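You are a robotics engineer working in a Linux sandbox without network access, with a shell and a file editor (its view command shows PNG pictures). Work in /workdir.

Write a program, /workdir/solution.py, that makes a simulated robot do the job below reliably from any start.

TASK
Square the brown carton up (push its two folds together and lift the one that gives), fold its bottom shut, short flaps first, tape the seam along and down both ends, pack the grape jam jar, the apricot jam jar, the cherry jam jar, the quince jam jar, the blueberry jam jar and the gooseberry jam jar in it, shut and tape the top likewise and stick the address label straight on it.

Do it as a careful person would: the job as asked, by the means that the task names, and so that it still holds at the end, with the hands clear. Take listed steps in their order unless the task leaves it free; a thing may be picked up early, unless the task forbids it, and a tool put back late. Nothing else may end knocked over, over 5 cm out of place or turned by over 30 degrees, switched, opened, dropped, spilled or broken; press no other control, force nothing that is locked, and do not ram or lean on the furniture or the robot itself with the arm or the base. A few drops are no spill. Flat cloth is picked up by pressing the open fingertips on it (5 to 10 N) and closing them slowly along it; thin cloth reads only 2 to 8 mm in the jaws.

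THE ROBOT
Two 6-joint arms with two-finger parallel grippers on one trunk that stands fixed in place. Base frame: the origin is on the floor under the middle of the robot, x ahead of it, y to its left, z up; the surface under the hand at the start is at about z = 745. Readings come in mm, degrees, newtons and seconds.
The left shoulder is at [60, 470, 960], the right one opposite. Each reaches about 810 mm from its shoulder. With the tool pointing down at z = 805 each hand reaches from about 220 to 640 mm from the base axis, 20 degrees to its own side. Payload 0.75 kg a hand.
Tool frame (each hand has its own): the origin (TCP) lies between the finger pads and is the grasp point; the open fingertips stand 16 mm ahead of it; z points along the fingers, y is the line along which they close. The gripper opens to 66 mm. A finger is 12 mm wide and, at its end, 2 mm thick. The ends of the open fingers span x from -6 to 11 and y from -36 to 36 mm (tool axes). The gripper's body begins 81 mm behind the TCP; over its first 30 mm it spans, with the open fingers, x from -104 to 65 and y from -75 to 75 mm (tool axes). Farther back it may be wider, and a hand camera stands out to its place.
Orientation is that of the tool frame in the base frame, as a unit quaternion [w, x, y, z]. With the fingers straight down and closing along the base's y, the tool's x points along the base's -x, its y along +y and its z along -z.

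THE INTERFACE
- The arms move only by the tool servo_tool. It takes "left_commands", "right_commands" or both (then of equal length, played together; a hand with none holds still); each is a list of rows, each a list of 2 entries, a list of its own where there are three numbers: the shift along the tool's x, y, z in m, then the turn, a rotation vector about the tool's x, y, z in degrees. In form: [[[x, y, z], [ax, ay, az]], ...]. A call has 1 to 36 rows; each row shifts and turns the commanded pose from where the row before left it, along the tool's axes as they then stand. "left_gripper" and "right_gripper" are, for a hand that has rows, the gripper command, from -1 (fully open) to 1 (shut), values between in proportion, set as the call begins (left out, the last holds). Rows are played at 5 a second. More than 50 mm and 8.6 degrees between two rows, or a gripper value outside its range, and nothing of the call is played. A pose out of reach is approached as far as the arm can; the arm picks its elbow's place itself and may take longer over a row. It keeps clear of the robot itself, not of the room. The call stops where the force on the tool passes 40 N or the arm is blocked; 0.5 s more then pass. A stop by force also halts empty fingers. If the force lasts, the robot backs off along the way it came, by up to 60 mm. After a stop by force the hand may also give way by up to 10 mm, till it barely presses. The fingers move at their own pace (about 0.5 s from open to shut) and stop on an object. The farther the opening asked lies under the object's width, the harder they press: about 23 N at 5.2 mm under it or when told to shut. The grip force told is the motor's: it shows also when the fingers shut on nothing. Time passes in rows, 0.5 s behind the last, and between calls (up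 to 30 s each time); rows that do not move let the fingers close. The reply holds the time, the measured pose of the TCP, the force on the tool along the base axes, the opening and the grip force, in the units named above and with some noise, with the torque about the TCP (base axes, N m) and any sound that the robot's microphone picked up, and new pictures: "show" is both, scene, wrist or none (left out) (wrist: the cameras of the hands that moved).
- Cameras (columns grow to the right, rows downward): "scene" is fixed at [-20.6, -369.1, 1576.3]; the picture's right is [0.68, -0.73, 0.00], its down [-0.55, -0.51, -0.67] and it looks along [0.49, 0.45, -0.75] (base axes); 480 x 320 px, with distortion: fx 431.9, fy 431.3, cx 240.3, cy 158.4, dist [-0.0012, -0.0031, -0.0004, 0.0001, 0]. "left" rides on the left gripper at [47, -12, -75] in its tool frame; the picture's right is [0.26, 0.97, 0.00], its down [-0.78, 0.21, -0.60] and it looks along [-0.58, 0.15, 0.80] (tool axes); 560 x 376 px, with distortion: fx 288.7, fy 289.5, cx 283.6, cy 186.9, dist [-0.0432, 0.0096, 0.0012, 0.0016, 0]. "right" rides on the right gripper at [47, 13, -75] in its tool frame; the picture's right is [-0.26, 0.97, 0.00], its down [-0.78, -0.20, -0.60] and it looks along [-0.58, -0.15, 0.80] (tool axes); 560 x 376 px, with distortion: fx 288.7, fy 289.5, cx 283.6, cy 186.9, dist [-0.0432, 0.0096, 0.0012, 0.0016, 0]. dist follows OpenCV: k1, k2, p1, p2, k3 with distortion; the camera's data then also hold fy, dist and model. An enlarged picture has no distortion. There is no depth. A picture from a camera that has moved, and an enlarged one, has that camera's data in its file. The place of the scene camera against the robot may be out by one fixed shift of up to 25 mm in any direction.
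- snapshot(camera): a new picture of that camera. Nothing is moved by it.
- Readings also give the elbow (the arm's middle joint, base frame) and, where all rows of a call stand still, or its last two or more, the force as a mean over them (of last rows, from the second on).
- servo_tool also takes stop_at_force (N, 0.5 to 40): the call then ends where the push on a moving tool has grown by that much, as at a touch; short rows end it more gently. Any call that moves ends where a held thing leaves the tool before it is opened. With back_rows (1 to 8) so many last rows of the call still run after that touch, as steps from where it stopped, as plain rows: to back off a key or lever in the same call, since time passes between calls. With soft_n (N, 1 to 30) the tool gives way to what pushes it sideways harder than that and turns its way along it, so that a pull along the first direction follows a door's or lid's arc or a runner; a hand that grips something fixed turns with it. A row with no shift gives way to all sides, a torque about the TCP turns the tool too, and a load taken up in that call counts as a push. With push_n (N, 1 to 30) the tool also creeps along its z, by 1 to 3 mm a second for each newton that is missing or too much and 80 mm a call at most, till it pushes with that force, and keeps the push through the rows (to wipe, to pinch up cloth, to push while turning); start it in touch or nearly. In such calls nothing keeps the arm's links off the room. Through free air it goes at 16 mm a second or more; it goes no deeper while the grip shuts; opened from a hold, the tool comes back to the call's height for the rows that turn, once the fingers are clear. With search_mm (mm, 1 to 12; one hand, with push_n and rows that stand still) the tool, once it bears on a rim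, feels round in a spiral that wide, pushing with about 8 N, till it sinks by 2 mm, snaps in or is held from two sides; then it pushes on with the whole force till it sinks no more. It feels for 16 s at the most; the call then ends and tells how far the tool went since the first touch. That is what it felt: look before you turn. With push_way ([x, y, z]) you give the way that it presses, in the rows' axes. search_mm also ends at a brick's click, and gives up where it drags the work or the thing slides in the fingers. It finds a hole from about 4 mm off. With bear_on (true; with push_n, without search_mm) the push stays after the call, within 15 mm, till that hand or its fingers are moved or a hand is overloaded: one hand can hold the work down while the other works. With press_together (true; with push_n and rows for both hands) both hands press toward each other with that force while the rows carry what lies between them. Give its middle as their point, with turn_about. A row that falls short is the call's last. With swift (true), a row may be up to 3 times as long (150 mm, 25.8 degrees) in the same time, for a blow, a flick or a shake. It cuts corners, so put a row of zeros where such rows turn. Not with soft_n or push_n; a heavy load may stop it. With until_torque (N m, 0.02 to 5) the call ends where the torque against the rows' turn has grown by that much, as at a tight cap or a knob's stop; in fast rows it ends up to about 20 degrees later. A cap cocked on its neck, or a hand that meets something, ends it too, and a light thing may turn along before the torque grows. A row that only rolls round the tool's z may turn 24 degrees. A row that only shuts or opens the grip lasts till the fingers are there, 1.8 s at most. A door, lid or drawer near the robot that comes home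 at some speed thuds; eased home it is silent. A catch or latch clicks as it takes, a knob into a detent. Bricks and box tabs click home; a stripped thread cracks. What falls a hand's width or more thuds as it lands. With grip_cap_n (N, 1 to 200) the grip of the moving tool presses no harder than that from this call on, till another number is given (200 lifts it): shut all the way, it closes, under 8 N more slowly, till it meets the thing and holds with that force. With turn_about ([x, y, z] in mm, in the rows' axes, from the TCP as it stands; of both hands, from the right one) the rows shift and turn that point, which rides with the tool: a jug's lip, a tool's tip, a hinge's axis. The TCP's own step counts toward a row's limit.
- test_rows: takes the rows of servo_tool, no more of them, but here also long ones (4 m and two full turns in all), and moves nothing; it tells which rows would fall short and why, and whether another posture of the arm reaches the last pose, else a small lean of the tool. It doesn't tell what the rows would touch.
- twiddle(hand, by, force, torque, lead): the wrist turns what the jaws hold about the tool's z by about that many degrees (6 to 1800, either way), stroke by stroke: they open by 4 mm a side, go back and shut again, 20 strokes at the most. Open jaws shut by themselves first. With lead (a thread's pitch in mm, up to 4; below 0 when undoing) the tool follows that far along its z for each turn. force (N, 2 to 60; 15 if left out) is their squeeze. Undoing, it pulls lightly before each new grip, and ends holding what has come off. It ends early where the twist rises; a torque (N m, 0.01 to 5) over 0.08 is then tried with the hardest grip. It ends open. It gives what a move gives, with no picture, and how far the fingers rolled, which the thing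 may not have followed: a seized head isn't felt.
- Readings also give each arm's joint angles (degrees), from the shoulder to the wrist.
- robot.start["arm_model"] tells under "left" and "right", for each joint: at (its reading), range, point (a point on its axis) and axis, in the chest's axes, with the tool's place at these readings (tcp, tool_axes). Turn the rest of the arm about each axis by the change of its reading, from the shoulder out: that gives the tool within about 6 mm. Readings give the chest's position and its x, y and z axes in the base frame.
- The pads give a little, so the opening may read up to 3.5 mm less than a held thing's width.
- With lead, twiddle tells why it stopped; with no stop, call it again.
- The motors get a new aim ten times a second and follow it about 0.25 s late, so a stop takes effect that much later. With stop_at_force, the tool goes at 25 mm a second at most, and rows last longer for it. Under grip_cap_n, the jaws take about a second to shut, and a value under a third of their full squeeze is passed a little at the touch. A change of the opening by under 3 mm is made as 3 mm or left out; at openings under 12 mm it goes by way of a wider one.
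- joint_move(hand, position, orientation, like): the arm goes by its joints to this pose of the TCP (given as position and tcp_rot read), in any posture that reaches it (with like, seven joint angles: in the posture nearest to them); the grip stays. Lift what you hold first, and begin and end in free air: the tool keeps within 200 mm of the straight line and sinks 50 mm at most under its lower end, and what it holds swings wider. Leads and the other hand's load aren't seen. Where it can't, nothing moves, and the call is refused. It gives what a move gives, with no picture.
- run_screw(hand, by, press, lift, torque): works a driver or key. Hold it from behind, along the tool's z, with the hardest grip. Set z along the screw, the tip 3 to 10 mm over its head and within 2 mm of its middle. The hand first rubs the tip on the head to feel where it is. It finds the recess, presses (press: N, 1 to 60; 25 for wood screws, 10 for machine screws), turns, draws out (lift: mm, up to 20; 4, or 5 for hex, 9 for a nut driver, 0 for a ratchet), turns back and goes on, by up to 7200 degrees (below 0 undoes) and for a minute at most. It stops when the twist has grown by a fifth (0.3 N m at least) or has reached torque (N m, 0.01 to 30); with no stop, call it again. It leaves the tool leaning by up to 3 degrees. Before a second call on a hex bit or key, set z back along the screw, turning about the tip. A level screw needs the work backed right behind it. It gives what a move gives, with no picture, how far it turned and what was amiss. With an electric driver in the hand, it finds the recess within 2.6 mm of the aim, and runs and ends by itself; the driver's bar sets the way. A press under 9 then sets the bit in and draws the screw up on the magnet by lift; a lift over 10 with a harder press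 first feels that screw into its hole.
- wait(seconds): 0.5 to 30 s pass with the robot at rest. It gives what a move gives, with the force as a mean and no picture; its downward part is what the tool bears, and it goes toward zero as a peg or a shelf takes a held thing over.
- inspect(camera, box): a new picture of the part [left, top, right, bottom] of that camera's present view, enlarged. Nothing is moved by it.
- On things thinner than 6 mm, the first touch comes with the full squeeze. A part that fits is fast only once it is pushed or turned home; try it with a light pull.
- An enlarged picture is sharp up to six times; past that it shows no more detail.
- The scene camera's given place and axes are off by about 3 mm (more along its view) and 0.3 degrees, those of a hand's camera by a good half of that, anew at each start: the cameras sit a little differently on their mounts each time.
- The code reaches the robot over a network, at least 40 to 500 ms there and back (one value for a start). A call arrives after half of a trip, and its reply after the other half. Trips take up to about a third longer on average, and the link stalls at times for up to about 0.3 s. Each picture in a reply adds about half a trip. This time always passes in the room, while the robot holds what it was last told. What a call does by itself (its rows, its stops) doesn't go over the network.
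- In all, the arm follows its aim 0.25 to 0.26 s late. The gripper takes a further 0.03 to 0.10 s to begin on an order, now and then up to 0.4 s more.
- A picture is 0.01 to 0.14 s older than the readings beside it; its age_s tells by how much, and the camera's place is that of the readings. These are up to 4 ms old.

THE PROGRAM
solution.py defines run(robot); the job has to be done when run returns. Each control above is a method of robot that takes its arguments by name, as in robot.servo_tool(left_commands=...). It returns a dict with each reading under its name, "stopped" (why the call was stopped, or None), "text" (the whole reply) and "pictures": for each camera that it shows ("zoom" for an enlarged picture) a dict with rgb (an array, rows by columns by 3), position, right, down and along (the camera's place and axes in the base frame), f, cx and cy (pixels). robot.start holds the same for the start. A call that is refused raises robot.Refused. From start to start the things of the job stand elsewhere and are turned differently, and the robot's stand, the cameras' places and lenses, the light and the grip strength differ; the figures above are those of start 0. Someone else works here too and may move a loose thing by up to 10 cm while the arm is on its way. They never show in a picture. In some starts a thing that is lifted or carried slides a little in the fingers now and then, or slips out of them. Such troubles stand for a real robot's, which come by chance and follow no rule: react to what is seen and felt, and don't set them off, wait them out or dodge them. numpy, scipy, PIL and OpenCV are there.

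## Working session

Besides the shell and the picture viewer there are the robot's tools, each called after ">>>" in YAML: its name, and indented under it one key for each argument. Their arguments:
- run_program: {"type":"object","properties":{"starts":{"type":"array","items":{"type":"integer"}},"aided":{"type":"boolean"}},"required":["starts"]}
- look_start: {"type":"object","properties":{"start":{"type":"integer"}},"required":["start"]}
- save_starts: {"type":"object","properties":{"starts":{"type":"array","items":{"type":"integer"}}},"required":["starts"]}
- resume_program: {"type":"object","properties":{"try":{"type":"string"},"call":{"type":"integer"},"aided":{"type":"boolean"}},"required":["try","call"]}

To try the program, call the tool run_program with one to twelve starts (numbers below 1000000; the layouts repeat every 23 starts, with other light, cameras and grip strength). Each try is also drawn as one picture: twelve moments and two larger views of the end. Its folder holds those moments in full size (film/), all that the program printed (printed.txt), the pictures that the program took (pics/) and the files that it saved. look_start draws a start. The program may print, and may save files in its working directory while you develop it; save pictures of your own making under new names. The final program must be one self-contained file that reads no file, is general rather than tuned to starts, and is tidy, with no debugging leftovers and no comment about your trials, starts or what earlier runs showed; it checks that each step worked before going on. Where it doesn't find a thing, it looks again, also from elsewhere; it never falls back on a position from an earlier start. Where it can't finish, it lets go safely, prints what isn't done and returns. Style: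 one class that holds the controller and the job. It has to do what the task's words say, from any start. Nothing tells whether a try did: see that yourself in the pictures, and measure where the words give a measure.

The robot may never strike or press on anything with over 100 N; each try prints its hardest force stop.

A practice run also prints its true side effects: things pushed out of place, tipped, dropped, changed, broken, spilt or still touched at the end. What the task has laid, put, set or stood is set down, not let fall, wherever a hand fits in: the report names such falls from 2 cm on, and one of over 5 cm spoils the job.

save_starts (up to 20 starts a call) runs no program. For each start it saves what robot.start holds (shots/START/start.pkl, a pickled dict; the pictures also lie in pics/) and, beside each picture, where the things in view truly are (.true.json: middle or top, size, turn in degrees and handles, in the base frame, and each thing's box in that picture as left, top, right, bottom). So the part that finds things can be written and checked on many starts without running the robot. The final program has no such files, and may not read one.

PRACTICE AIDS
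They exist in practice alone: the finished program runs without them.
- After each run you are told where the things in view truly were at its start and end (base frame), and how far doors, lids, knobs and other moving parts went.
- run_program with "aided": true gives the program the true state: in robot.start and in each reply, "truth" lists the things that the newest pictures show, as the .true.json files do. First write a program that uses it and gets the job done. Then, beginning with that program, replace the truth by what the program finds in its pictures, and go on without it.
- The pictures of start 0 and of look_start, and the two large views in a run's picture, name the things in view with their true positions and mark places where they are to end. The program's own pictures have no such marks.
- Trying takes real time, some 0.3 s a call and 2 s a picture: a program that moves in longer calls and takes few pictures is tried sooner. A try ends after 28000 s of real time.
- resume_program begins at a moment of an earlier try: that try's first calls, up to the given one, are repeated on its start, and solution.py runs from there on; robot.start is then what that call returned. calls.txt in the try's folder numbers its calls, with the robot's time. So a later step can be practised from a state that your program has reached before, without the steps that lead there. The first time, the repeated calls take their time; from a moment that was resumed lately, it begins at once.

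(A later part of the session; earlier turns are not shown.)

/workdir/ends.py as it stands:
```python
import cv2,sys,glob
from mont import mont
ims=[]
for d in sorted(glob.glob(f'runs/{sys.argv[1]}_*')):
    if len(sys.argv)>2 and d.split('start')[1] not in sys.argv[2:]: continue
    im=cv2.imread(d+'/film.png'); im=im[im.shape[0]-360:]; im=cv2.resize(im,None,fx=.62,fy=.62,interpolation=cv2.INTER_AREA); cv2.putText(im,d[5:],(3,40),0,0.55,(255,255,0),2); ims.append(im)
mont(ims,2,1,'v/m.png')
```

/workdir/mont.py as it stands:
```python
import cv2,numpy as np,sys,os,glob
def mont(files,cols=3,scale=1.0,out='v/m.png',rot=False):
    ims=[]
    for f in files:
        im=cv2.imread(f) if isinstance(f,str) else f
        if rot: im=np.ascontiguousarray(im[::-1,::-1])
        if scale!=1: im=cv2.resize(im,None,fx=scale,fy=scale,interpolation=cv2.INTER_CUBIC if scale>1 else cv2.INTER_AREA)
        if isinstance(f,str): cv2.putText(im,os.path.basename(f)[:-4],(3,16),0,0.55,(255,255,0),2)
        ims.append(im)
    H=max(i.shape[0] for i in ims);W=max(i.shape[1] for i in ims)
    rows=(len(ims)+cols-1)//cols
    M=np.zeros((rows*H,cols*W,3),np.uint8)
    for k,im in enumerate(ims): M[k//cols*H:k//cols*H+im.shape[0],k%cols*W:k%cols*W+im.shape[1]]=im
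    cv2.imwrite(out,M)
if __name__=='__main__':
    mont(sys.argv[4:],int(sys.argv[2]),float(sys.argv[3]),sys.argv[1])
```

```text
truly, at the start (base frame, mm): grape jam jar middle [559.0, 411.0, 783.0], turned 162.0 degrees; brown carton inside top [352.0, -116.0, 818.0], turned 10.0 degrees; apricot jam jar middle [478.0, 450.0, 783.0], turned 140.0 degrees; cherry jam jar middle [521.0, 332.0, 783.0], turned 174.0 degrees; quince jam jar middle [440.0, 371.0, 783.0], turned 149.0 degrees; blueberry jam jar middle [483.0, 253.0, 783.0], turned 154.0 degrees; gooseberry jam jar middle [402.0, 292.0, 783.0], turned 166.0 degrees; address label middle [486.0, -261.0, 820.0], turned -81.0 degrees; brown carton left top flap middle [301.0, -1.0, 753.0], turned to 0.0 degrees (shut 90.0, open 0.0); brown carton left wall middle [315.0, -80.0, 753.0], turned to 2.0 degrees (shut 90.0, open 0.0); brown carton front top flap middle [330.0, 8.0, 747.0], turned to 0.0 degrees (shut 90.0, open 0.0); jam jar board middle [481.0, 351.0, 750.0], turned 154.0 degrees; brown carton left bottom flap middle [329.0, -159.0, 753.0], turned to 0.0 degrees (shut 90.0, open 0.0); brown carton front bottom flap middle [360.0, -157.0, 747.0], turned to 0.0 degrees (shut 90.0, open 0.0); brown carton back top flap middle [468.0, 32.0, 756.0], turned to 0.0 degrees (shut 90.0, open 0.0); brown carton back wall middle [483.0, -50.0, 756.0], turned to 178.0 degrees (shut 90.0, open 0.0)
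truly, at the end (base frame, mm): brown carton middle [378.0, 74.0, 795.0], turned -35.0 degrees; address label middle [312.0, 0.0, 845.0], turned -126.0 degrees; brown carton left top flap middle [281.0, 54.0, 839.0], turned to 89.8 degrees (shut 90.0, open 0.0); brown carton front top flap middle [358.0, 45.0, 843.0], turned to 90.2 degrees (shut 90.0, open 0.0); brown carton back top flap middle [313.0, -12.0, 843.0], turned to 90.2 degrees (shut 90.0, open 0.0); brown carton left wall middle [252.0, 75.0, 795.0], turned to 91.4 degrees (shut 90.0, open 0.0); red tape gun middle [395.0, -445.0, 774.0], turned 13.0 degrees; brown carton right top flap middle [390.0, -21.0, 839.0], turned to 89.8 degrees (shut 90.0, open 0.0); label feeder middle [511.0, -257.0, 782.0], turned -81.0 degrees; brown carton back wall middle [293.0, -41.0, 795.0], turned to 88.6 degrees (shut 90.0, open 0.0); jam jar board middle [480.0, 351.0, 750.0], turned 154.0 degrees; brown carton right wall middle [419.0, -42.0, 795.0], turned to 91.4 degrees (shut 90.0, open 0.0)
truly, parts that move: brown carton left top flap turns from 90 (shut) to 0 (open) degrees: 0 at the start, -43.1 to 90 on the way, 89.8 at the end; brown carton left wall turns from 90 (shut) to 0 (open) degrees: 2 at the start, 2 to 135 on the way, 91.4 at the end; brown carton front top flap turns from 90 (shut) to 0 (open) degrees: 0 at the start, -23.8 to 90.3 on the way, 90.2 at the end; brown carton left bottom flap turns from 90 (shut) to 0 (open) degrees: 0 at the start, -0.8 to 100.3 on the way, 89.7 at the end; brown carton front bottom flap turns from 90 (shut) to 0 (open) degrees: 0 at the start, -4.1 to 90.3 on the way, 90 at the end; brown carton back top flap turns from 90 (shut) to 0 (open) degrees: 0 at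 the start, -0.2 to 90.3 on the way, 90.2 at the end; brown carton back wall turns from 90 (shut) to 0 (open) degrees: 178 at the start, 45 to 178 on the way, 88.6 at the end; brown carton right top flap turns from 90 (shut) to 0 (open) degrees: -0 at the start, -53.4 to 92.9 on the way, 89.8 at the end
Trouble: stopped in row 6 (left hand): the held thing left the tool; the commanded pose is now the measured one
Trouble: the grape isn't where it was
The parcel is done.

start 359: the program ran to its end; ended at 1497 s after 682 calls; force stops 0; side effects: none; picture: runs/163_start359/film.png
truly, at the start (base frame, mm): grape jam jar middle [565.0, 267.0, 783.0], turned 143.0 degrees; brown carton inside top [384.0, -197.0, 818.0], turned 8.0 degrees; apricot jam jar middle [502.0, 331.0, 783.0], turned 121.0 degrees; cherry jam jar middle [502.0, 205.0, 783.0], turned 155.0 degrees; quince jam jar middle [439.0, 269.0, 783.0], turned 130.0 degrees; blueberry jam jar middle [440.0, 143.0, 783.0], turned 135.0 degrees; gooseberry jam jar middle [376.0, 208.0, 783.0], turned 147.0 degrees; address label middle [452.0, -357.0, 820.0], turned -95.0 degrees; brown carton left wall middle [348.0, -159.0, 753.0], turned to 2.0 degrees (shut 90.0, open 0.0); brown carton left top flap middle [338.0, -80.0, 753.0], turned to 0.0 degrees (shut 90.0, open 0.0); brown carton front top flap middle [367.0, -72.0, 747.0], turned to 0.0 degrees (shut 90.0, open 0.0); brown carton left bottom flap middle [359.0, -239.0, 753.0], turned to 0.0 degrees (shut 90.0, open 0.0); brown carton front bottom flap middle [389.0, -238.0, 747.0], turned to 0.0 degrees (shut 90.0, open 0.0); brown carton back wall middle [517.0, -137.0, 756.0], turned to 178.0 degrees (shut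 90.0, open 0.0); brown carton back top flap middle [506.0, -54.0, 756.0], turned to 0.0 degrees (shut 90.0, open 0.0); brown carton back bottom flap middle [528.0, -220.0, 756.0], turned to 0.0 degrees (shut 90.0, open 0.0)
truly, at the end (base frame, mm): brown carton middle [295.0, -48.0, 795.0], turned 145.0 degrees; address label middle [318.0, -3.0, 845.0], turned -126.0 degrees; brown carton right top flap middle [283.0, 47.0, 839.0], turned to 89.9 degrees (shut 90.0, open 0.0); brown carton back top flap middle [360.0, 38.0, 843.0], turned to 90.2 degrees (shut 90.0, open 0.0); brown carton front top flap middle [315.0, -19.0, 843.0], turned to 90.2 degrees (shut 90.0, open 0.0); label feeder middle [478.0, -360.0, 782.0], turned -95.0 degrees; brown carton right wall middle [255.0, 68.0, 795.0], turned to 91.5 degrees (shut 90.0, open 0.0); brown carton left top flap middle [392.0, -28.0, 839.0], turned to 89.9 degrees (shut 90.0, open 0.0); brown carton back wall middle [381.0, 67.0, 795.0], turned to 88.5 degrees (shut 90.0, open 0.0); jam jar board middle [471.0, 237.0, 750.0], turned 135.0 degrees; brown carton left wall middle [421.0, -49.0, 795.0], turned to 91.5 degrees (shut 90.0, open 0.0)
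truly, parts that move: brown carton left wall turns from 90 (shut) to 0 (open) degrees: 2 at the start, 2 to 135 on the way, 91.5 at the end; brown carton left top flap turns from 90 (shut) to 0 (open) degrees: 0 at the start, -53.3 to 93.2 on the way, 89.9 at the end; brown carton front top flap turns from 90 (shut) to 0 (open) degrees: 0 at the start, 0 to 90.3 on the way, 90.2 at the end; brown carton left bottom flap turns from 90 (shut) to 0 (open) degrees: 0 at the start, 0 to 94 on the way, 89.7 at the end; brown carton front bottom flap turns from 90 (shut) to 0 (open) degrees: 0 at the start, -2 to 90.3 on the way, 90 at the end; brown carton back wall turns from 90 (shut) to 0 (open) degrees: 178 at the start, 45 to 178 on the way, 88.5 at the end; brown carton back top flap turns from 90 (shut) to 0 (open) degrees: 0 at the start, -22.8 to 90.3 on the way, 90.2 at the end; brown carton back bottom flap turns from 90 (shut) to 0 (open) degrees: 0 at the start, -13.5 to 90.4 on the way, 90 at the end
The parcel is done.

start 362: the program ran to its end; ended at 1384 s after 719 calls; force stops 0; side effects: none; picture: runs/163_start362/film.png
truly, at the start (base frame, mm): brown carton middle [401.0, -33.0, 747.0], turned 11.0 degrees; grape jam jar middle [643.0, 285.0, 783.0], turned 95.0 degrees; brown carton inside top [409.0, -74.0, 818.0], turned 11.0 degrees; apricot jam jar middle [647.0, 375.0, 783.0], turned 73.0 degrees; cherry jam jar middle [555.0, 289.0, 783.0], turned 107.0 degrees; quince jam jar middle [559.0, 379.0, 783.0], turned 82.0 degrees; blueberry jam jar middle [467.0, 293.0, 783.0], turned 87.0 degrees; gooseberry jam jar middle [471.0, 383.0, 783.0], turned 99.0 degrees; address label middle [568.0, -232.0,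 820.0], turned -96.0 degrees; brown carton left wall middle [372.0, -39.0, 753.0], turned to 2.0 degrees (shut 90.0, open 0.0); brown carton left bottom flap middle [386.0, -117.0, 753.0], turned to 0.0 degrees (shut 90.0, open 0.0); brown carton left top flap middle [357.0, 40.0, 753.0], turned to 0.0 degrees (shut 90.0, open 0.0); brown carton front bottom flap middle [417.0, -116.0, 747.0], turned to 0.0 degrees (shut 90.0, open 0.0); brown carton front top flap middle [386.0, 49.0, 747.0], turned to 0.0 degrees (shut 90.0, open 0.0); brown carton back wall middle [539.0, -7.0, 756.0], turned to 178.0 degrees (shut 90.0, open 0.0); brown carton back bottom flap middle [554.0, -90.0, 756.0], turned to 0.0 degrees (shut 90.0, open 0.0)
truly, at the end (base frame, mm): brown carton middle [372.0, 73.0, 795.0], turned -36.0 degrees; address label middle [305.0, -4.0, 845.0], turned -126.0 degrees; brown carton left top flap middle [274.0, 53.0, 839.0], turned to 89.9 degrees (shut 90.0, open 0.0); brown carton front top flap middle [351.0, 44.0, 843.0], turned to 90.2 degrees (shut 90.0, open 0.0); brown carton back top flap middle [305.0, -13.0, 843.0], turned to 90.2 degrees (shut 90.0, open 0.0); brown carton left wall middle [245.0, 75.0, 795.0], turned to 91.5 degrees (shut 90.0, open 0.0); brown carton right top flap middle [382.0, -22.0, 839.0], turned to 89.9 degrees (shut 90.0, open 0.0); brown carton back wall middle [284.0, -42.0, 795.0], turned to 88.5 degrees (shut 90.0, open 0.0); brown carton right wall middle [410.0, -44.0, 795.0], turned to 91.5 degrees (shut 90.0, open 0.0); red tape gun middle [496.0, -403.0, 774.0], turned -6.0 degrees
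truly, parts that move: brown carton left wall turns from 90 (shut) to 0 (open) degrees: 2 at the start, 2 to 135 on the way, 91.5 at the end; brown carton left bottom flap turns from 90 (shut) to 0 (open) degrees: 0 at the start, 0 to 90 on the way, 89.7 at the end; brown carton left top flap turns from 90 (shut) to 0 (open) degrees: 0 at the start, -44 to 90 on the way, 89.9 at the end; brown carton front bottom flap turns from 90 (shut) to 0 (open) degrees: 0 at the start, -3.2 to 90.3 on the way, 90 at the end; brown carton front top flap turns from 90 (shut) to 0 (open) degrees: 0 at the start, -23.2 to 90.3 on the way, 90.2 at the end; brown carton back wall turns from 90 (shut) to 0 (open) degrees: 178 at the start, 45 to 178 on the way, 88.5 at the end; brown carton back bottom flap turns from 90 (shut) to 0 (open) degrees: 0 at the start, -11.8 to 90.3 on the way, 90 at the end; brown carton back top flap turns from 90 (shut) to 0 (open) degrees: 0 at the start, 0 to 90.3 on the way, 90.2 at the end
The parcel is done.

start 364: the program ran to its end; ended at 1547 s after 719 calls; force stops 0; side effects: none; picture: runs/163_start364/film.png
truly, at the start (base frame, mm): grape jam jar middle [599.0, 369.0, 783.0], turned 124.0 degrees; brown carton inside top [440.0, -54.0, 818.0], turned 89.0 degrees; apricot jam jar middle [559.0, 449.0, 783.0], turned 102.0 degrees; cherry jam jar middle [520.0, 330.0, 783.0], turned 136.0 degrees; quince jam jar middle [480.0, 410.0, 783.0], turned 111.0 degrees; blueberry jam jar middle [441.0, 291.0, 783.0], turned 116.0 degrees; gooseberry jam jar middle [401.0, 371.0, 783.0], turned 128.0 degrees; address label middle [484.0, -235.0, 820.0], turned -90.0 degrees; brown carton left top flap middle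 [317.0, -82.0, 753.0], turned to 0.0 degrees (shut 90.0, open 0.0); brown carton front top flap middle [314.0, -51.0, 747.0], turned to 0.0 degrees (shut 90.0, open 0.0); brown carton left wall middle [397.0, -83.0, 753.0], turned to 2.0 degrees (shut 90.0, open 0.0); brown carton back top flap middle [317.0, 88.0, 756.0], turned to 0.0 degrees (shut 90.0, open 0.0); brown carton back wall middle [401.0, 87.0, 756.0], turned to 178.0 degrees (shut 90.0, open 0.0); brown carton left bottom flap middle [477.0, -85.0, 753.0], turned to 0.0 degrees (shut 90.0, open 0.0); brown carton front bottom flap middle [481.0, -55.0, 747.0], turned to 0.0 degrees (shut 90.0, open 0.0); brown carton right top flap middle [321.0, 119.0, 749.0], turned to -0.0 degrees (shut 90.0, open 0.0)
truly, at the end (base frame, mm): brown carton middle [379.0, 70.0, 795.0], turned -37.0 degrees; address label middle [311.0, 1.0, 845.0], turned -127.0 degrees; brown carton left top flap middle [281.0, 53.0, 839.0], turned to 89.9 degrees (shut 90.0, open 0.0); brown carton front top flap middle [358.0, 42.0, 843.0], turned to 90.2 degrees (shut 90.0, open 0.0); brown carton left wall middle [253.0, 76.0, 795.0], turned to 91.8 degrees (shut 90.0, open 0.0); red tape gun middle [431.0, -381.0, 774.0], turned 2.0 degrees; brown carton back top flap middle [311.0, -13.0, 843.0], turned to 90.2 degrees (shut 90.0, open 0.0); brown carton right top flap middle [388.0, -25.0, 839.0], turned to 89.9 degrees (shut 90.0, open 0.0); label feeder middle [510.0, -235.0, 782.0], turned -90.0 degrees; brown carton back wall middle [289.0, -42.0, 795.0], turned to 88.2 degrees (shut 90.0, open 0.0); brown carton right wall middle [415.0, -47.0, 795.0], turned to 91.8 degrees (shut 90.0, open 0.0); jam jar board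 middle [500.0, 370.0, 750.0], turned 116.0 degrees
truly, parts that move: brown carton left top flap turns from 90 (shut) to 0 (open) degrees: 0 at the start, -43.8 to 91.9 on the way, 89.9 at the end; brown carton front top flap turns from 90 (shut) to 0 (open) degrees: 0 at the start, -22.5 to 90.3 on the way, 90.2 at the end; brown carton left wall turns from 90 (shut) to 0 (open) degrees: 2 at the start, 2 to 135 on the way, 91.8 at the end; brown carton back top flap turns from 90 (shut) to 0 (open) degrees: 0 at the start, -0.4 to 90.3 on the way, 90.2 at the end; brown carton back wall turns from 90 (shut) to 0 (open) degrees: 178 at the start, 45 to 178 on the way, 88.2 at the end; brown carton left bottom flap turns from 90 (shut) to 0 (open) degrees: 0 at the start, -2.2 to 100.2 on the way, 89.7 at the end; brown carton front bottom flap turns from 90 (shut) to 0 (open) degrees: 0 at the start, -5.6 to 90.3 on the way, 90 at the end; brown carton right top flap turns from 90 (shut) to 0 (open) degrees: -0 at the start, -53.2 to 94.5 on the way, 89.9 at the end
The parcel is done.

start 365: the program ran to its end; ended at 1688 s after 702 calls; force stops 1, the hardest at 40 N; side effects: none; picture: runs/163_start365/film.png
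truly, at the start (base frame, mm): brown carton middle [381.0, -63.0, 747.0], turned -10.0 degrees; grape jam jar middle [535.0, 251.0, 783.0], turned 97.0 degrees; brown carton inside top [374.0, -104.0, 818.0], turned -10.0 degrees; apricot jam jar middle [536.0, 341.0, 783.0], turned 75.0 degrees; cherry jam jar middle [447.0, 252.0, 783.0], turned 109.0 degrees; quince jam jar middle [448.0, 342.0, 783.0], turned 84.0 degrees; blueberry jam jar middle [359.0, 253.0, 783.0], turned 89.0 degrees; gooseberry jam jar middle [360.0, 343.0, 783.0], turned 101.0 degrees; address label middle [477.0, -307.0, 820.0], turned -92.0 degrees; brown carton left wall middle [351.0, -58.0, 753.0], turned to 2.0 degrees (shut 90.0, open 0.0); brown carton left top flap middle [364.0, 21.0, 753.0], turned to 0.0 degrees (shut 90.0, open 0.0); brown carton left bottom flap middle [338.0, -137.0, 753.0], turned to 0.0 degrees (shut 90.0, open 0.0); jam jar board middle [448.0, 297.0, 750.0], turned 89.0 degrees; brown carton front top flap middle [394.0, 20.0, 747.0], turned to 0.0 degrees (shut 90.0, open 0.0); brown carton front bottom flap middle [367.0, -145.0, 747.0], turned to 0.0 degrees (shut 90.0, open 0.0); brown carton back wall middle [519.0, -86.0, 756.0], turned to 178.0 degrees (shut 90.0, open 0.0)
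truly, at the end (base frame, mm): brown carton middle [368.0, 69.0, 795.0], turned -36.0 degrees; address label middle [300.0, -2.0, 845.0], turned -128.0 degrees; brown carton left top flap middle [270.0, 50.0, 839.0], turned to 89.9 degrees (shut 90.0, open 0.0); brown carton front top flap middle [347.0, 40.0, 843.0], turned to 90.2 degrees (shut 90.0, open 0.0); brown carton back top flap middle [301.0, -16.0, 843.0], turned to 90.2 degrees (shut 90.0, open 0.0); brown carton left wall middle [242.0, 72.0, 795.0], turned to 91.4 degrees (shut 90.0, open 0.0); brown carton right top flap middle [378.0, -27.0, 839.0], turned to 89.9 degrees (shut 90.0, open 0.0); label feeder middle [503.0, -308.0, 782.0], turned -92.0 degrees; jam jar board middle [448.0, 297.0, 750.0], turned 89.0 degrees; brown carton back wall middle [280.0, -45.0, 795.0], turned to 88.6 degrees (shut 90.0, open 0.0); red tape gun middle [433.0, -465.0, 774.0], turned 7.0 degrees; brown carton right wall middle [406.0, -49.0, 795.0], turned to 91.4 degrees (shut 90.0, open 0.0)
truly, parts that move: brown carton left wall turns from 90 (shut) to 0 (open) degrees: 2 at the start, 2 to 135 on the way, 91.4 at the end; brown carton left top flap turns from 90 (shut) to 0 (open) degrees: 0 at the start, -43.9 to 90 on the way, 89.9 at the end; brown carton left bottom flap turns from 90 (shut) to 0 (open) degrees: 0 at the start, 0 to 100.3 on the way, 89.7 at the end; brown carton front top flap turns from 90 (shut) to 0 (open) degrees: 0 at the start, -23.3 to 90.3 on the way, 90.2 at the end; brown carton front bottom flap turns from 90 (shut) to 0 (open) degrees: 0 at the start, -5.7 to 90.3 on the way, 90 at the end; brown carton back wall turns from 90 (shut) to 0 (open) degrees: 178 at the start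, 45 to 178 on the way, 88.6 at the end; brown carton back top flap turns from 90 (shut) to 0 (open) degrees: 0 at the start, -0.2 to 90.3 on the way, 90.2 at the end; brown carton right top flap turns from 90 (shut) to 0 (open) degrees: -0 at the start, -53 to 93.3 on the way, 89.9 at the end
Trouble: stopped in row 10 (right hand): the force on the tool passed its limit at 40 N (the readings are from after the stop); the commanded pose is now the measured one
The parcel is done.

start 367: the program ran to its end; ended at 1517 s after 716 calls; force stops 0; side effects: none; picture: runs/163_start367/film.png
truly, at the start (base frame, mm): brown carton middle [378.0, -95.0, 747.0], turned 1.0 degrees; grape jam jar middle [504.0, 344.0, 783.0], turned 170.0 degrees; brown carton inside top [379.0, -137.0, 818.0], turned 1.0 degrees; apricot jam jar middle [418.0, 372.0, 783.0], turned 148.0 degrees; cherry jam jar middle [477.0, 261.0, 783.0], turned -178.0 degrees; quince jam jar middle [391.0, 289.0, 783.0], turned 157.0 degrees; blueberry jam jar middle [449.0, 177.0, 783.0], turned 162.0 degrees; gooseberry jam jar middle [364.0, 205.0, 783.0], turned 174.0 degrees; address label middle [525.0, -324.0, 820.0], turned -77.0 degrees; brown carton left wall middle [348.0, -96.0, 753.0], turned to 2.0 degrees (shut 90.0, open 0.0); brown carton left top flap middle [347.0, -16.0, 753.0], turned to 0.0 degrees (shut 90.0, open 0.0); brown carton left bottom flap middle [350.0, -176.0, 753.0], turned to 0.0 degrees (shut 90.0, open 0.0); brown carton front top flap middle [377.0, -11.0, 747.0], turned to 0.0 degrees (shut 90.0, open 0.0); brown carton front bottom flap middle [380.0, -179.0, 747.0], turned to 0.0 degrees (shut 90.0, open 0.0); brown carton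 back wall middle [518.0, -92.0, 756.0], turned to 178.0 degrees (shut 90.0, open 0.0); brown carton back top flap middle [516.0, -8.0, 756.0], turned to 0.0 degrees (shut 90.0, open 0.0)
truly, at the end (base frame, mm): brown carton middle [387.0, 64.0, 795.0], turned -37.0 degrees; address label middle [323.0, -5.0, 845.0], turned -127.0 degrees; brown carton left top flap middle [289.0, 46.0, 839.0], turned to 89.9 degrees (shut 90.0, open 0.0); brown carton front top flap middle [366.0, 36.0, 843.0], turned to 90.2 degrees (shut 90.0, open 0.0); brown carton back top flap middle [319.0, -20.0, 843.0], turned to 90.2 degrees (shut 90.0, open 0.0); brown carton left wall middle [261.0, 69.0, 795.0], turned to 91.5 degrees (shut 90.0, open 0.0); brown carton right top flap middle [396.0, -31.0, 839.0], turned to 89.9 degrees (shut 90.0, open 0.0); jam jar board middle [434.0, 275.0, 750.0], turned 162.0 degrees; brown carton back wall middle [298.0, -49.0, 795.0], turned to 88.5 degrees (shut 90.0, open 0.0); brown carton right wall middle [424.0, -53.0, 795.0], turned to 91.5 degrees (shut 90.0, open 0.0); label feeder middle [550.0, -319.0, 782.0], turned -77.0 degrees
truly, parts that move: brown carton left wall turns from 90 (shut) to 0 (open) degrees: 2 at the start, 2 to 135 on the way, 91.5 at the end; brown carton left top flap turns from 90 (shut) to 0 (open) degrees: 0 at the start, -43.3 to 90 on the way, 89.9 at the end; brown carton left bottom flap turns from 90 (shut) to 0 (open) degrees: 0 at the start, -0.9 to 98.3 on the way, 89.7 at the end; brown carton front top flap turns from 90 (shut) to 0 (open) degrees: 0 at the start, -23.1 to 90.3 on the way, 90.2 at the end; brown carton front bottom flap turns from 90 (shut) to 0 (open) degrees: 0 at the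 start, -5.6 to 90.3 on the way, 90 at the end; brown carton back wall turns from 90 (shut) to 0 (open) degrees: 178 at the start, 45 to 178 on the way, 88.5 at the end; brown carton back top flap turns from 90 (shut) to 0 (open) degrees: 0 at the start, -0.6 to 90.3 on the way, 90.2 at the end; brown carton right top flap turns from 90 (shut) to 0 (open) degrees: -0 at the start, -52.8 to 94.2 on the way, 89.9 at the end
The parcel is done.
```

```bash
cd /workdir; python3 ends.py 163; cp v/m.png v/ends.png; python3 tapes.py 163; cp v/m.png v/tapes.png; awk '$1>=215 {printf "%s:%s:%s ", $1,$2,substr($4,1,4)}' runs/163_start355/calls.txt | head -c 9000
```

```text
runs/163_start345 [[(347, 350)], [(721, 724)]]
runs/163_start346 [[(349, 352)], [(704, 707)]]
runs/163_start351 [[(366, 369)], [(741, 744)]]
runs/163_start352 [[(352, 355)], [(703, 706)]]
runs/163_start355 [[], []]
runs/163_start356 [[(332, 335)], [(788, 791)]]
runs/163_start357 [[(367, 370)], [(759, 762)]]
runs/163_start359 [[(361, 364)], [(705, 708)]]
runs/163_start362 [[(368, 371)], [(739, 742)]]
runs/163_start364 [[(368, 371)], [(738, 741)]]
runs/163_start365 [[(368, 371)], [(726, 729)]]
runs/163_start367 [[(391, 394)], [(730, 733)]]
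215:429.9:join 216:431.8:join 217:434.9:join 218:437.1:serv 219:438.9:serv 220:441.9:serv 221:444.5:serv 222:446.5:serv 223:448.6:join 224:449.7:join 225:451.7:serv 226:455.6:serv 227:458.8:serv 228:461.2:serv 229:463.0:serv 230:465.0:serv 231:466.3:join 232:469.5:join 233:471.3:serv 234:474.8:serv 235:476.9:serv 236:480.5:serv 237:483.3:join 238:485.7:serv 239:485.8:snap 240:488.1:join 241:488.2:snap 242:491.3:join 243:492.9:serv 244:493.0:snap 245:494.5:serv 246:496.5:serv 247:498.3:serv 248:500.5:serv 249:503.1:serv 250:503.1:snap 251:511.3:serv 252:513.5:serv 253:513.6:snap 254:515.3:serv 255:517.7:serv 256:519.9:serv 257:521.3:serv 258:522.8:serv 259:524.2:serv 260:525.6:serv 261:526.9:serv 262:528.3:serv 263:529.7:serv 264:531.1:serv 265:533.7:serv 266:537.1:serv 267:539.5:serv 268:541.1:serv 269:543.5:serv 270:546.5:serv 271:549.5:join 272:550.5:join 273:553.0:serv 274:554.6:serv 275:560.2:serv 276:563.0:serv 277:564.6:serv 278:567.3:serv 279:568.8:serv 280:568.9:snap 281:577.1:serv 282:583.5:serv 283:591.3:serv 284:592.5:serv 285:592.5:snap 286:594.9:serv 287:597.5:serv 288:599.3:serv 289:601.5:serv 290:603.7:serv 291:605.5:serv 292:607.7:serv 293:609.2:join 294:612.4:join 295:612.5:snap 296:612.6:snap 297:615.1:join 298:615.2:snap 299:617.0:join 300:618.7:join 301:618.8:snap 302:620.6:join 303:622.7:snap 304:622.9:snap 305:627.1:join 306:629.1:serv 307:633.1:serv 308:636.3:serv 309:638.5:join 310:640.1:serv 311:643.5:serv 312:645.5:serv 313:649.1:serv 314:652.0:join 315:654.4:serv 316:654.5:snap 317:656.7:join 318:656.8:snap 319:659.8:join 320:661.4:serv 321:661.5:snap 322:663.5:serv 323:665.3:serv 324:667.6:serv 325:670.2:serv 326:670.2:snap 327:678.5:serv 328:680.6:serv 329:680.7:snap 330:682.5:serv 331:684.9:serv 332:687.0:serv 333:688.4:serv 334:689.8:serv 335:691.2:serv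 336:692.6:serv 337:694.0:serv 338:695.4:serv 339:696.8:serv 340:698.2:serv 341:700.8:serv 342:704.1:serv 343:706.6:serv 344:708.2:serv 345:709.6:serv 346:712.0:serv 347:715.0:serv 348:718.0:join 349:719.0:join 350:721.6:serv 351:723.2:serv 352:728.8:serv 353:731.6:serv 354:733.2:serv 355:735.7:serv 356:737.1:serv 357:737.2:snap 358:745.5:serv 359:752.7:serv 360:760.5:serv 361:762.3:serv 362:762.4:snap 363:764.7:serv 364:767.3:serv 365:769.1:serv 366:770.9:serv 367:773.1:serv 368:774.7:serv 369:776.9:serv 370:778.4:join 371:781.5:join 372:781.6:snap 373:781.7:snap 374:784.3:join 375:784.4:snap 376:786.2:join 377:787.9:join 378:788.0:snap 379:789.8:join 380:792.1:snap 381:792.2:snap 382:796.6:join 383:798.6:serv 384:802.6:serv 385:805.8:serv 386:808.1:join 387:809.7:serv 388:813.1:serv 389:815.1:serv 390:818.7:serv 391:821.5:join 392:823.5:serv 393:823.6:snap 394:825.9:join 395:826.0:snap 396:829.0:join 397:830.6:serv 398:830.7:snap 399:832.8:serv 400:834.5:serv 401:836.7:serv 402:839.3:serv 403:839.4:snap 404:847.6:serv 405:849.8:serv 406:849.9:snap 407:851.6:serv 408:854.0:serv 409:856.2:serv 410:857.6:serv 411:859.0:serv 412:860.4:serv 413:861.9:serv 414:863.2:serv 415:865.9:serv 416:869.2:serv 417:871.6:serv 418:873.2:serv 419:875.6:serv 420:878.6:serv 421:881.6:join 422:882.6:join 423:885.2:serv 424:886.8:serv 425:892.4:serv 426:895.1:serv 427:896.7:serv 428:899.3:serv 429:900.7:serv 430:900.8:snap 431:903.9:serv 432:911.7:serv 433:918.1:serv 434:923.5:serv 435:923.6:snap 436:926.0:serv 437:928.5:serv 438:930.3:serv 439:932.1:serv 440:934.3:serv 441:937.0:serv 442:939.2:serv 443:940.8:join 444:943.8:join 445:943.8:snap 446:944.0:snap 447:946.5:join 448:946.6:snap 449:948.4:join 450:950.1:join 451:950.2:snap 452:952.0:join 453:954.3:snap 454:954.4:snap 455:958.8:join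 456:960.9:serv 457:964.9:serv 458:968.1:serv 459:970.3:join 460:971.9:serv 461:975.4:serv 462:977.4:serv 463:981.0:serv 464:983.9:join 465:985.8:serv 466:985.9:snap 467:988.2:join 468:988.3:snap 469:991.2:join 470:992.8:serv 471:992.9:snap 472:995.0:serv 473:996.8:serv 474:998.9:serv 475:1001.5:serv 476:1001.6:snap 477:1009.9:serv 478:1012.3:serv 479:1012.3:snap 480:1014.1:serv 481:1016.5:serv 482:1018.8:serv 483:1020.2:serv 484:1021.6:serv 485:1023.0:serv 486:1024.4:serv 487:1025.8:serv 488:1027.2:serv 489:1028.8:serv 490:1030.2:serv 491:1032.8:serv 492:1036.1:serv 493:1038.5:serv 494:1040.2:serv 495:1042.6:serv 496:1045.6:serv 497:1048.7:join 498:1049.7:join 499:1052.4:serv 500:1054.0:serv 501:1059.8:serv 502:1062.6:serv 503:1064.2:serv 504:1066.8:serv 505:1068.2:serv 506:1068.2:snap 507:1071.3:serv 508:1079.2:serv 509:1086.2:serv 510:1086.2:snap 511:1088.6:serv 512:1091.2:serv 513:1093.0:serv 514:1094.8:serv 515:1097.0:serv 516:1098.8:serv 517:1100.6:serv 518:1102.1:join 519:1105.0:join 520:1105.0:snap 521:1105.2:snap 522:1107.8:join 523:1107.9:snap 524:1109.7:join 525:1111.4:join 526:1111.5:snap 527:1113.3:join 528:1115.5:snap 529:1115.7:snap 530:1120.2:join 531:1122.2:serv 532:1126.3:serv 533:1129.5:serv 534:1131.8:join 535:1133.4:serv 536:1136.8:serv 537:1138.8:serv 538:1142.4:serv 539:1145.2:join 540:1147.6:serv 541:1147.7:snap 542:1149.9:join 543:1150.0:snap 544:1153.0:join 545:1154.5:serv 546:1154.6:snap 547:1156.7:serv 548:1158.7:serv 549:1160.9:serv 550:1163.5:serv 551:1163.5:snap 552:1171.9:serv 553:1174.3:serv 554:1174.4:snap 555:1176.1:serv 556:1178.5:serv 557:1180.7:serv 558:1182.1:serv 559:1183.7:serv 560:1185.1:serv 561:1186.5:serv 562:1187.9:serv 563:1189.4:serv 564:1190.8:serv 565:1192.2:serv 566:1194.9:serv 567:1198.3:serv 568:1200.6:serv 569:1202.2:serv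 570:1203.6:serv 571:1206.0:serv 572:1209.0:serv 573:1212.0:join 574:1213.0:join 575:1215.6:serv 576:1217.2:serv 577:1223.1:serv 578:1225.9:serv 579:1227.5:serv 580:1230.0:serv 581:1231.4:serv 582:1231.5:snap 583:1234.6:serv 584:1242.4:serv 585:1249.4:serv 586:1249.5:snap 587:1251.8:serv 588:1254.4:serv 589:1256.2:serv 590:1258.4:serv 591:1260.7:serv 592:1262.5:serv 593:1264.2:serv 594:1265.8:join 595:1268.8:join 596:1268.8:snap 597:1269.0:snap 598:1271.5:join 599:1271.6:snap 600:1273.4:join 601:1275.2:join 602:1275.2:snap 603:1277.0:join 604:1279.3:snap 605:1279.5:snap 606:1283.9:join 607:1286.1:serv 608:1290.1:serv 609:1293.3:serv 610:1295.6:join 611:1297.2:serv 612:1300.6:serv 613:1302.7:serv 614:1306.2:serv 615:1309.1:join 616:1311.5:serv 617:1311.6:snap 618:1313.7:join 619:1313.8:snap 620:1316.7:join 621:1318.3:serv 622:1318.4:snap 623:1320.5:serv 624:1322.5:serv 625:1324.7:serv 626:1327.3:serv 627:1327.4:snap 628:1335.6:serv 629:1338.2:serv 630:1338.3:snap 631:1340.0:serv 632:1342.4:serv 633:1344.6:serv 634:1346.0:serv 635:1347.4:serv 636:1348.8:serv 637:1350.2:serv 638:1351.5:serv 639:1352.9:serv 640:1354.3:serv 641:1355.7:serv 642:1358.4:serv 643:1361.8:serv 644:1364.2:serv 645:1365.8:serv 646:1368.2:serv 647:1371.2:serv 648:1374.2:join 649:1375.1:join 650:1377.8:serv 651:1379.4:serv 652:1385.2:serv 653:1388.1:serv 654:1389.7:serv 655:1392.3:serv 656:1393.7:serv 657:1393.7:snap 658:1396.8:serv 659:1404.5:serv 660:1411.3:serv 661:1411.4:snap 662:1413.7:serv 663:1416.3:serv 664:1418.1:serv 665:1419.9:serv 666:1422.5:serv 667:1424.3:serv 668:1425.8:join 669:1428.9:join 670:1428.9:snap 671:1429.1:snap 672:1431.5:join 673:1431.6:snap 674:1433.4:join 675:1435.3:join 676:1435.4:snap 677:1437.2:join 678:1439.3:snap 679:1439.4:snap 680:1443.6:join 681:1445.6:serv 682:1449.6:serv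 683:1452.8:serv 684:1455.1:join 685:1456.6:serv 686:1460.0:serv 687:1462.2:serv 688:1465.8:serv 689:1468.7:join 690:1471.1:serv 691:1471.2:snap 692:1473.2:join 693:1473.3:snap 694:1476.2:join 695:1477.8:serv 696:1477.9:snap 697:1480.1:serv 698:1481.9:serv 699:1484.1:serv 700:1486.7:serv 701:1486.8:snap 702:1495.0:serv 703:1497.4:serv 704:1497.4:snap 705:1499.2:serv 706:1501.5:serv 707:1503.8:serv 708:1505.2:serv 709:1506.5:serv 710:1507.9:serv 711:1509.3:serv 712:1510.7:serv 713:1512.1:serv 714:1513.5:serv 715:1514.9:serv 716:1517.5:serv 717:1520.9:serv 718:1523.3:serv 719:1524.9:serv 720:1527.2:serv 721:1530.3:serv 722:1533.3:join 723:1534.2:join 724:1537.0:serv 725:1538.6:serv 726:1544.2:serv 727:1547.1:serv 728:1548.7:serv 729:1551.3:serv 730:1552.8:serv 731:1552.9:snap 732:1555.9:serv 733:1563.7:serv 734:1570.5:serv 735:1570.6:snap 736:1572.9:serv 737:1575.5:serv 738:1577.2:serv 739:1579.9:serv 740:1582.1:serv 741:1583.9:serv 742:1585.5:serv 743:1588.0:serv 744:1589.6:serv 745:1591.1:join 746:1592.5:join 747:1594.8:join 
```

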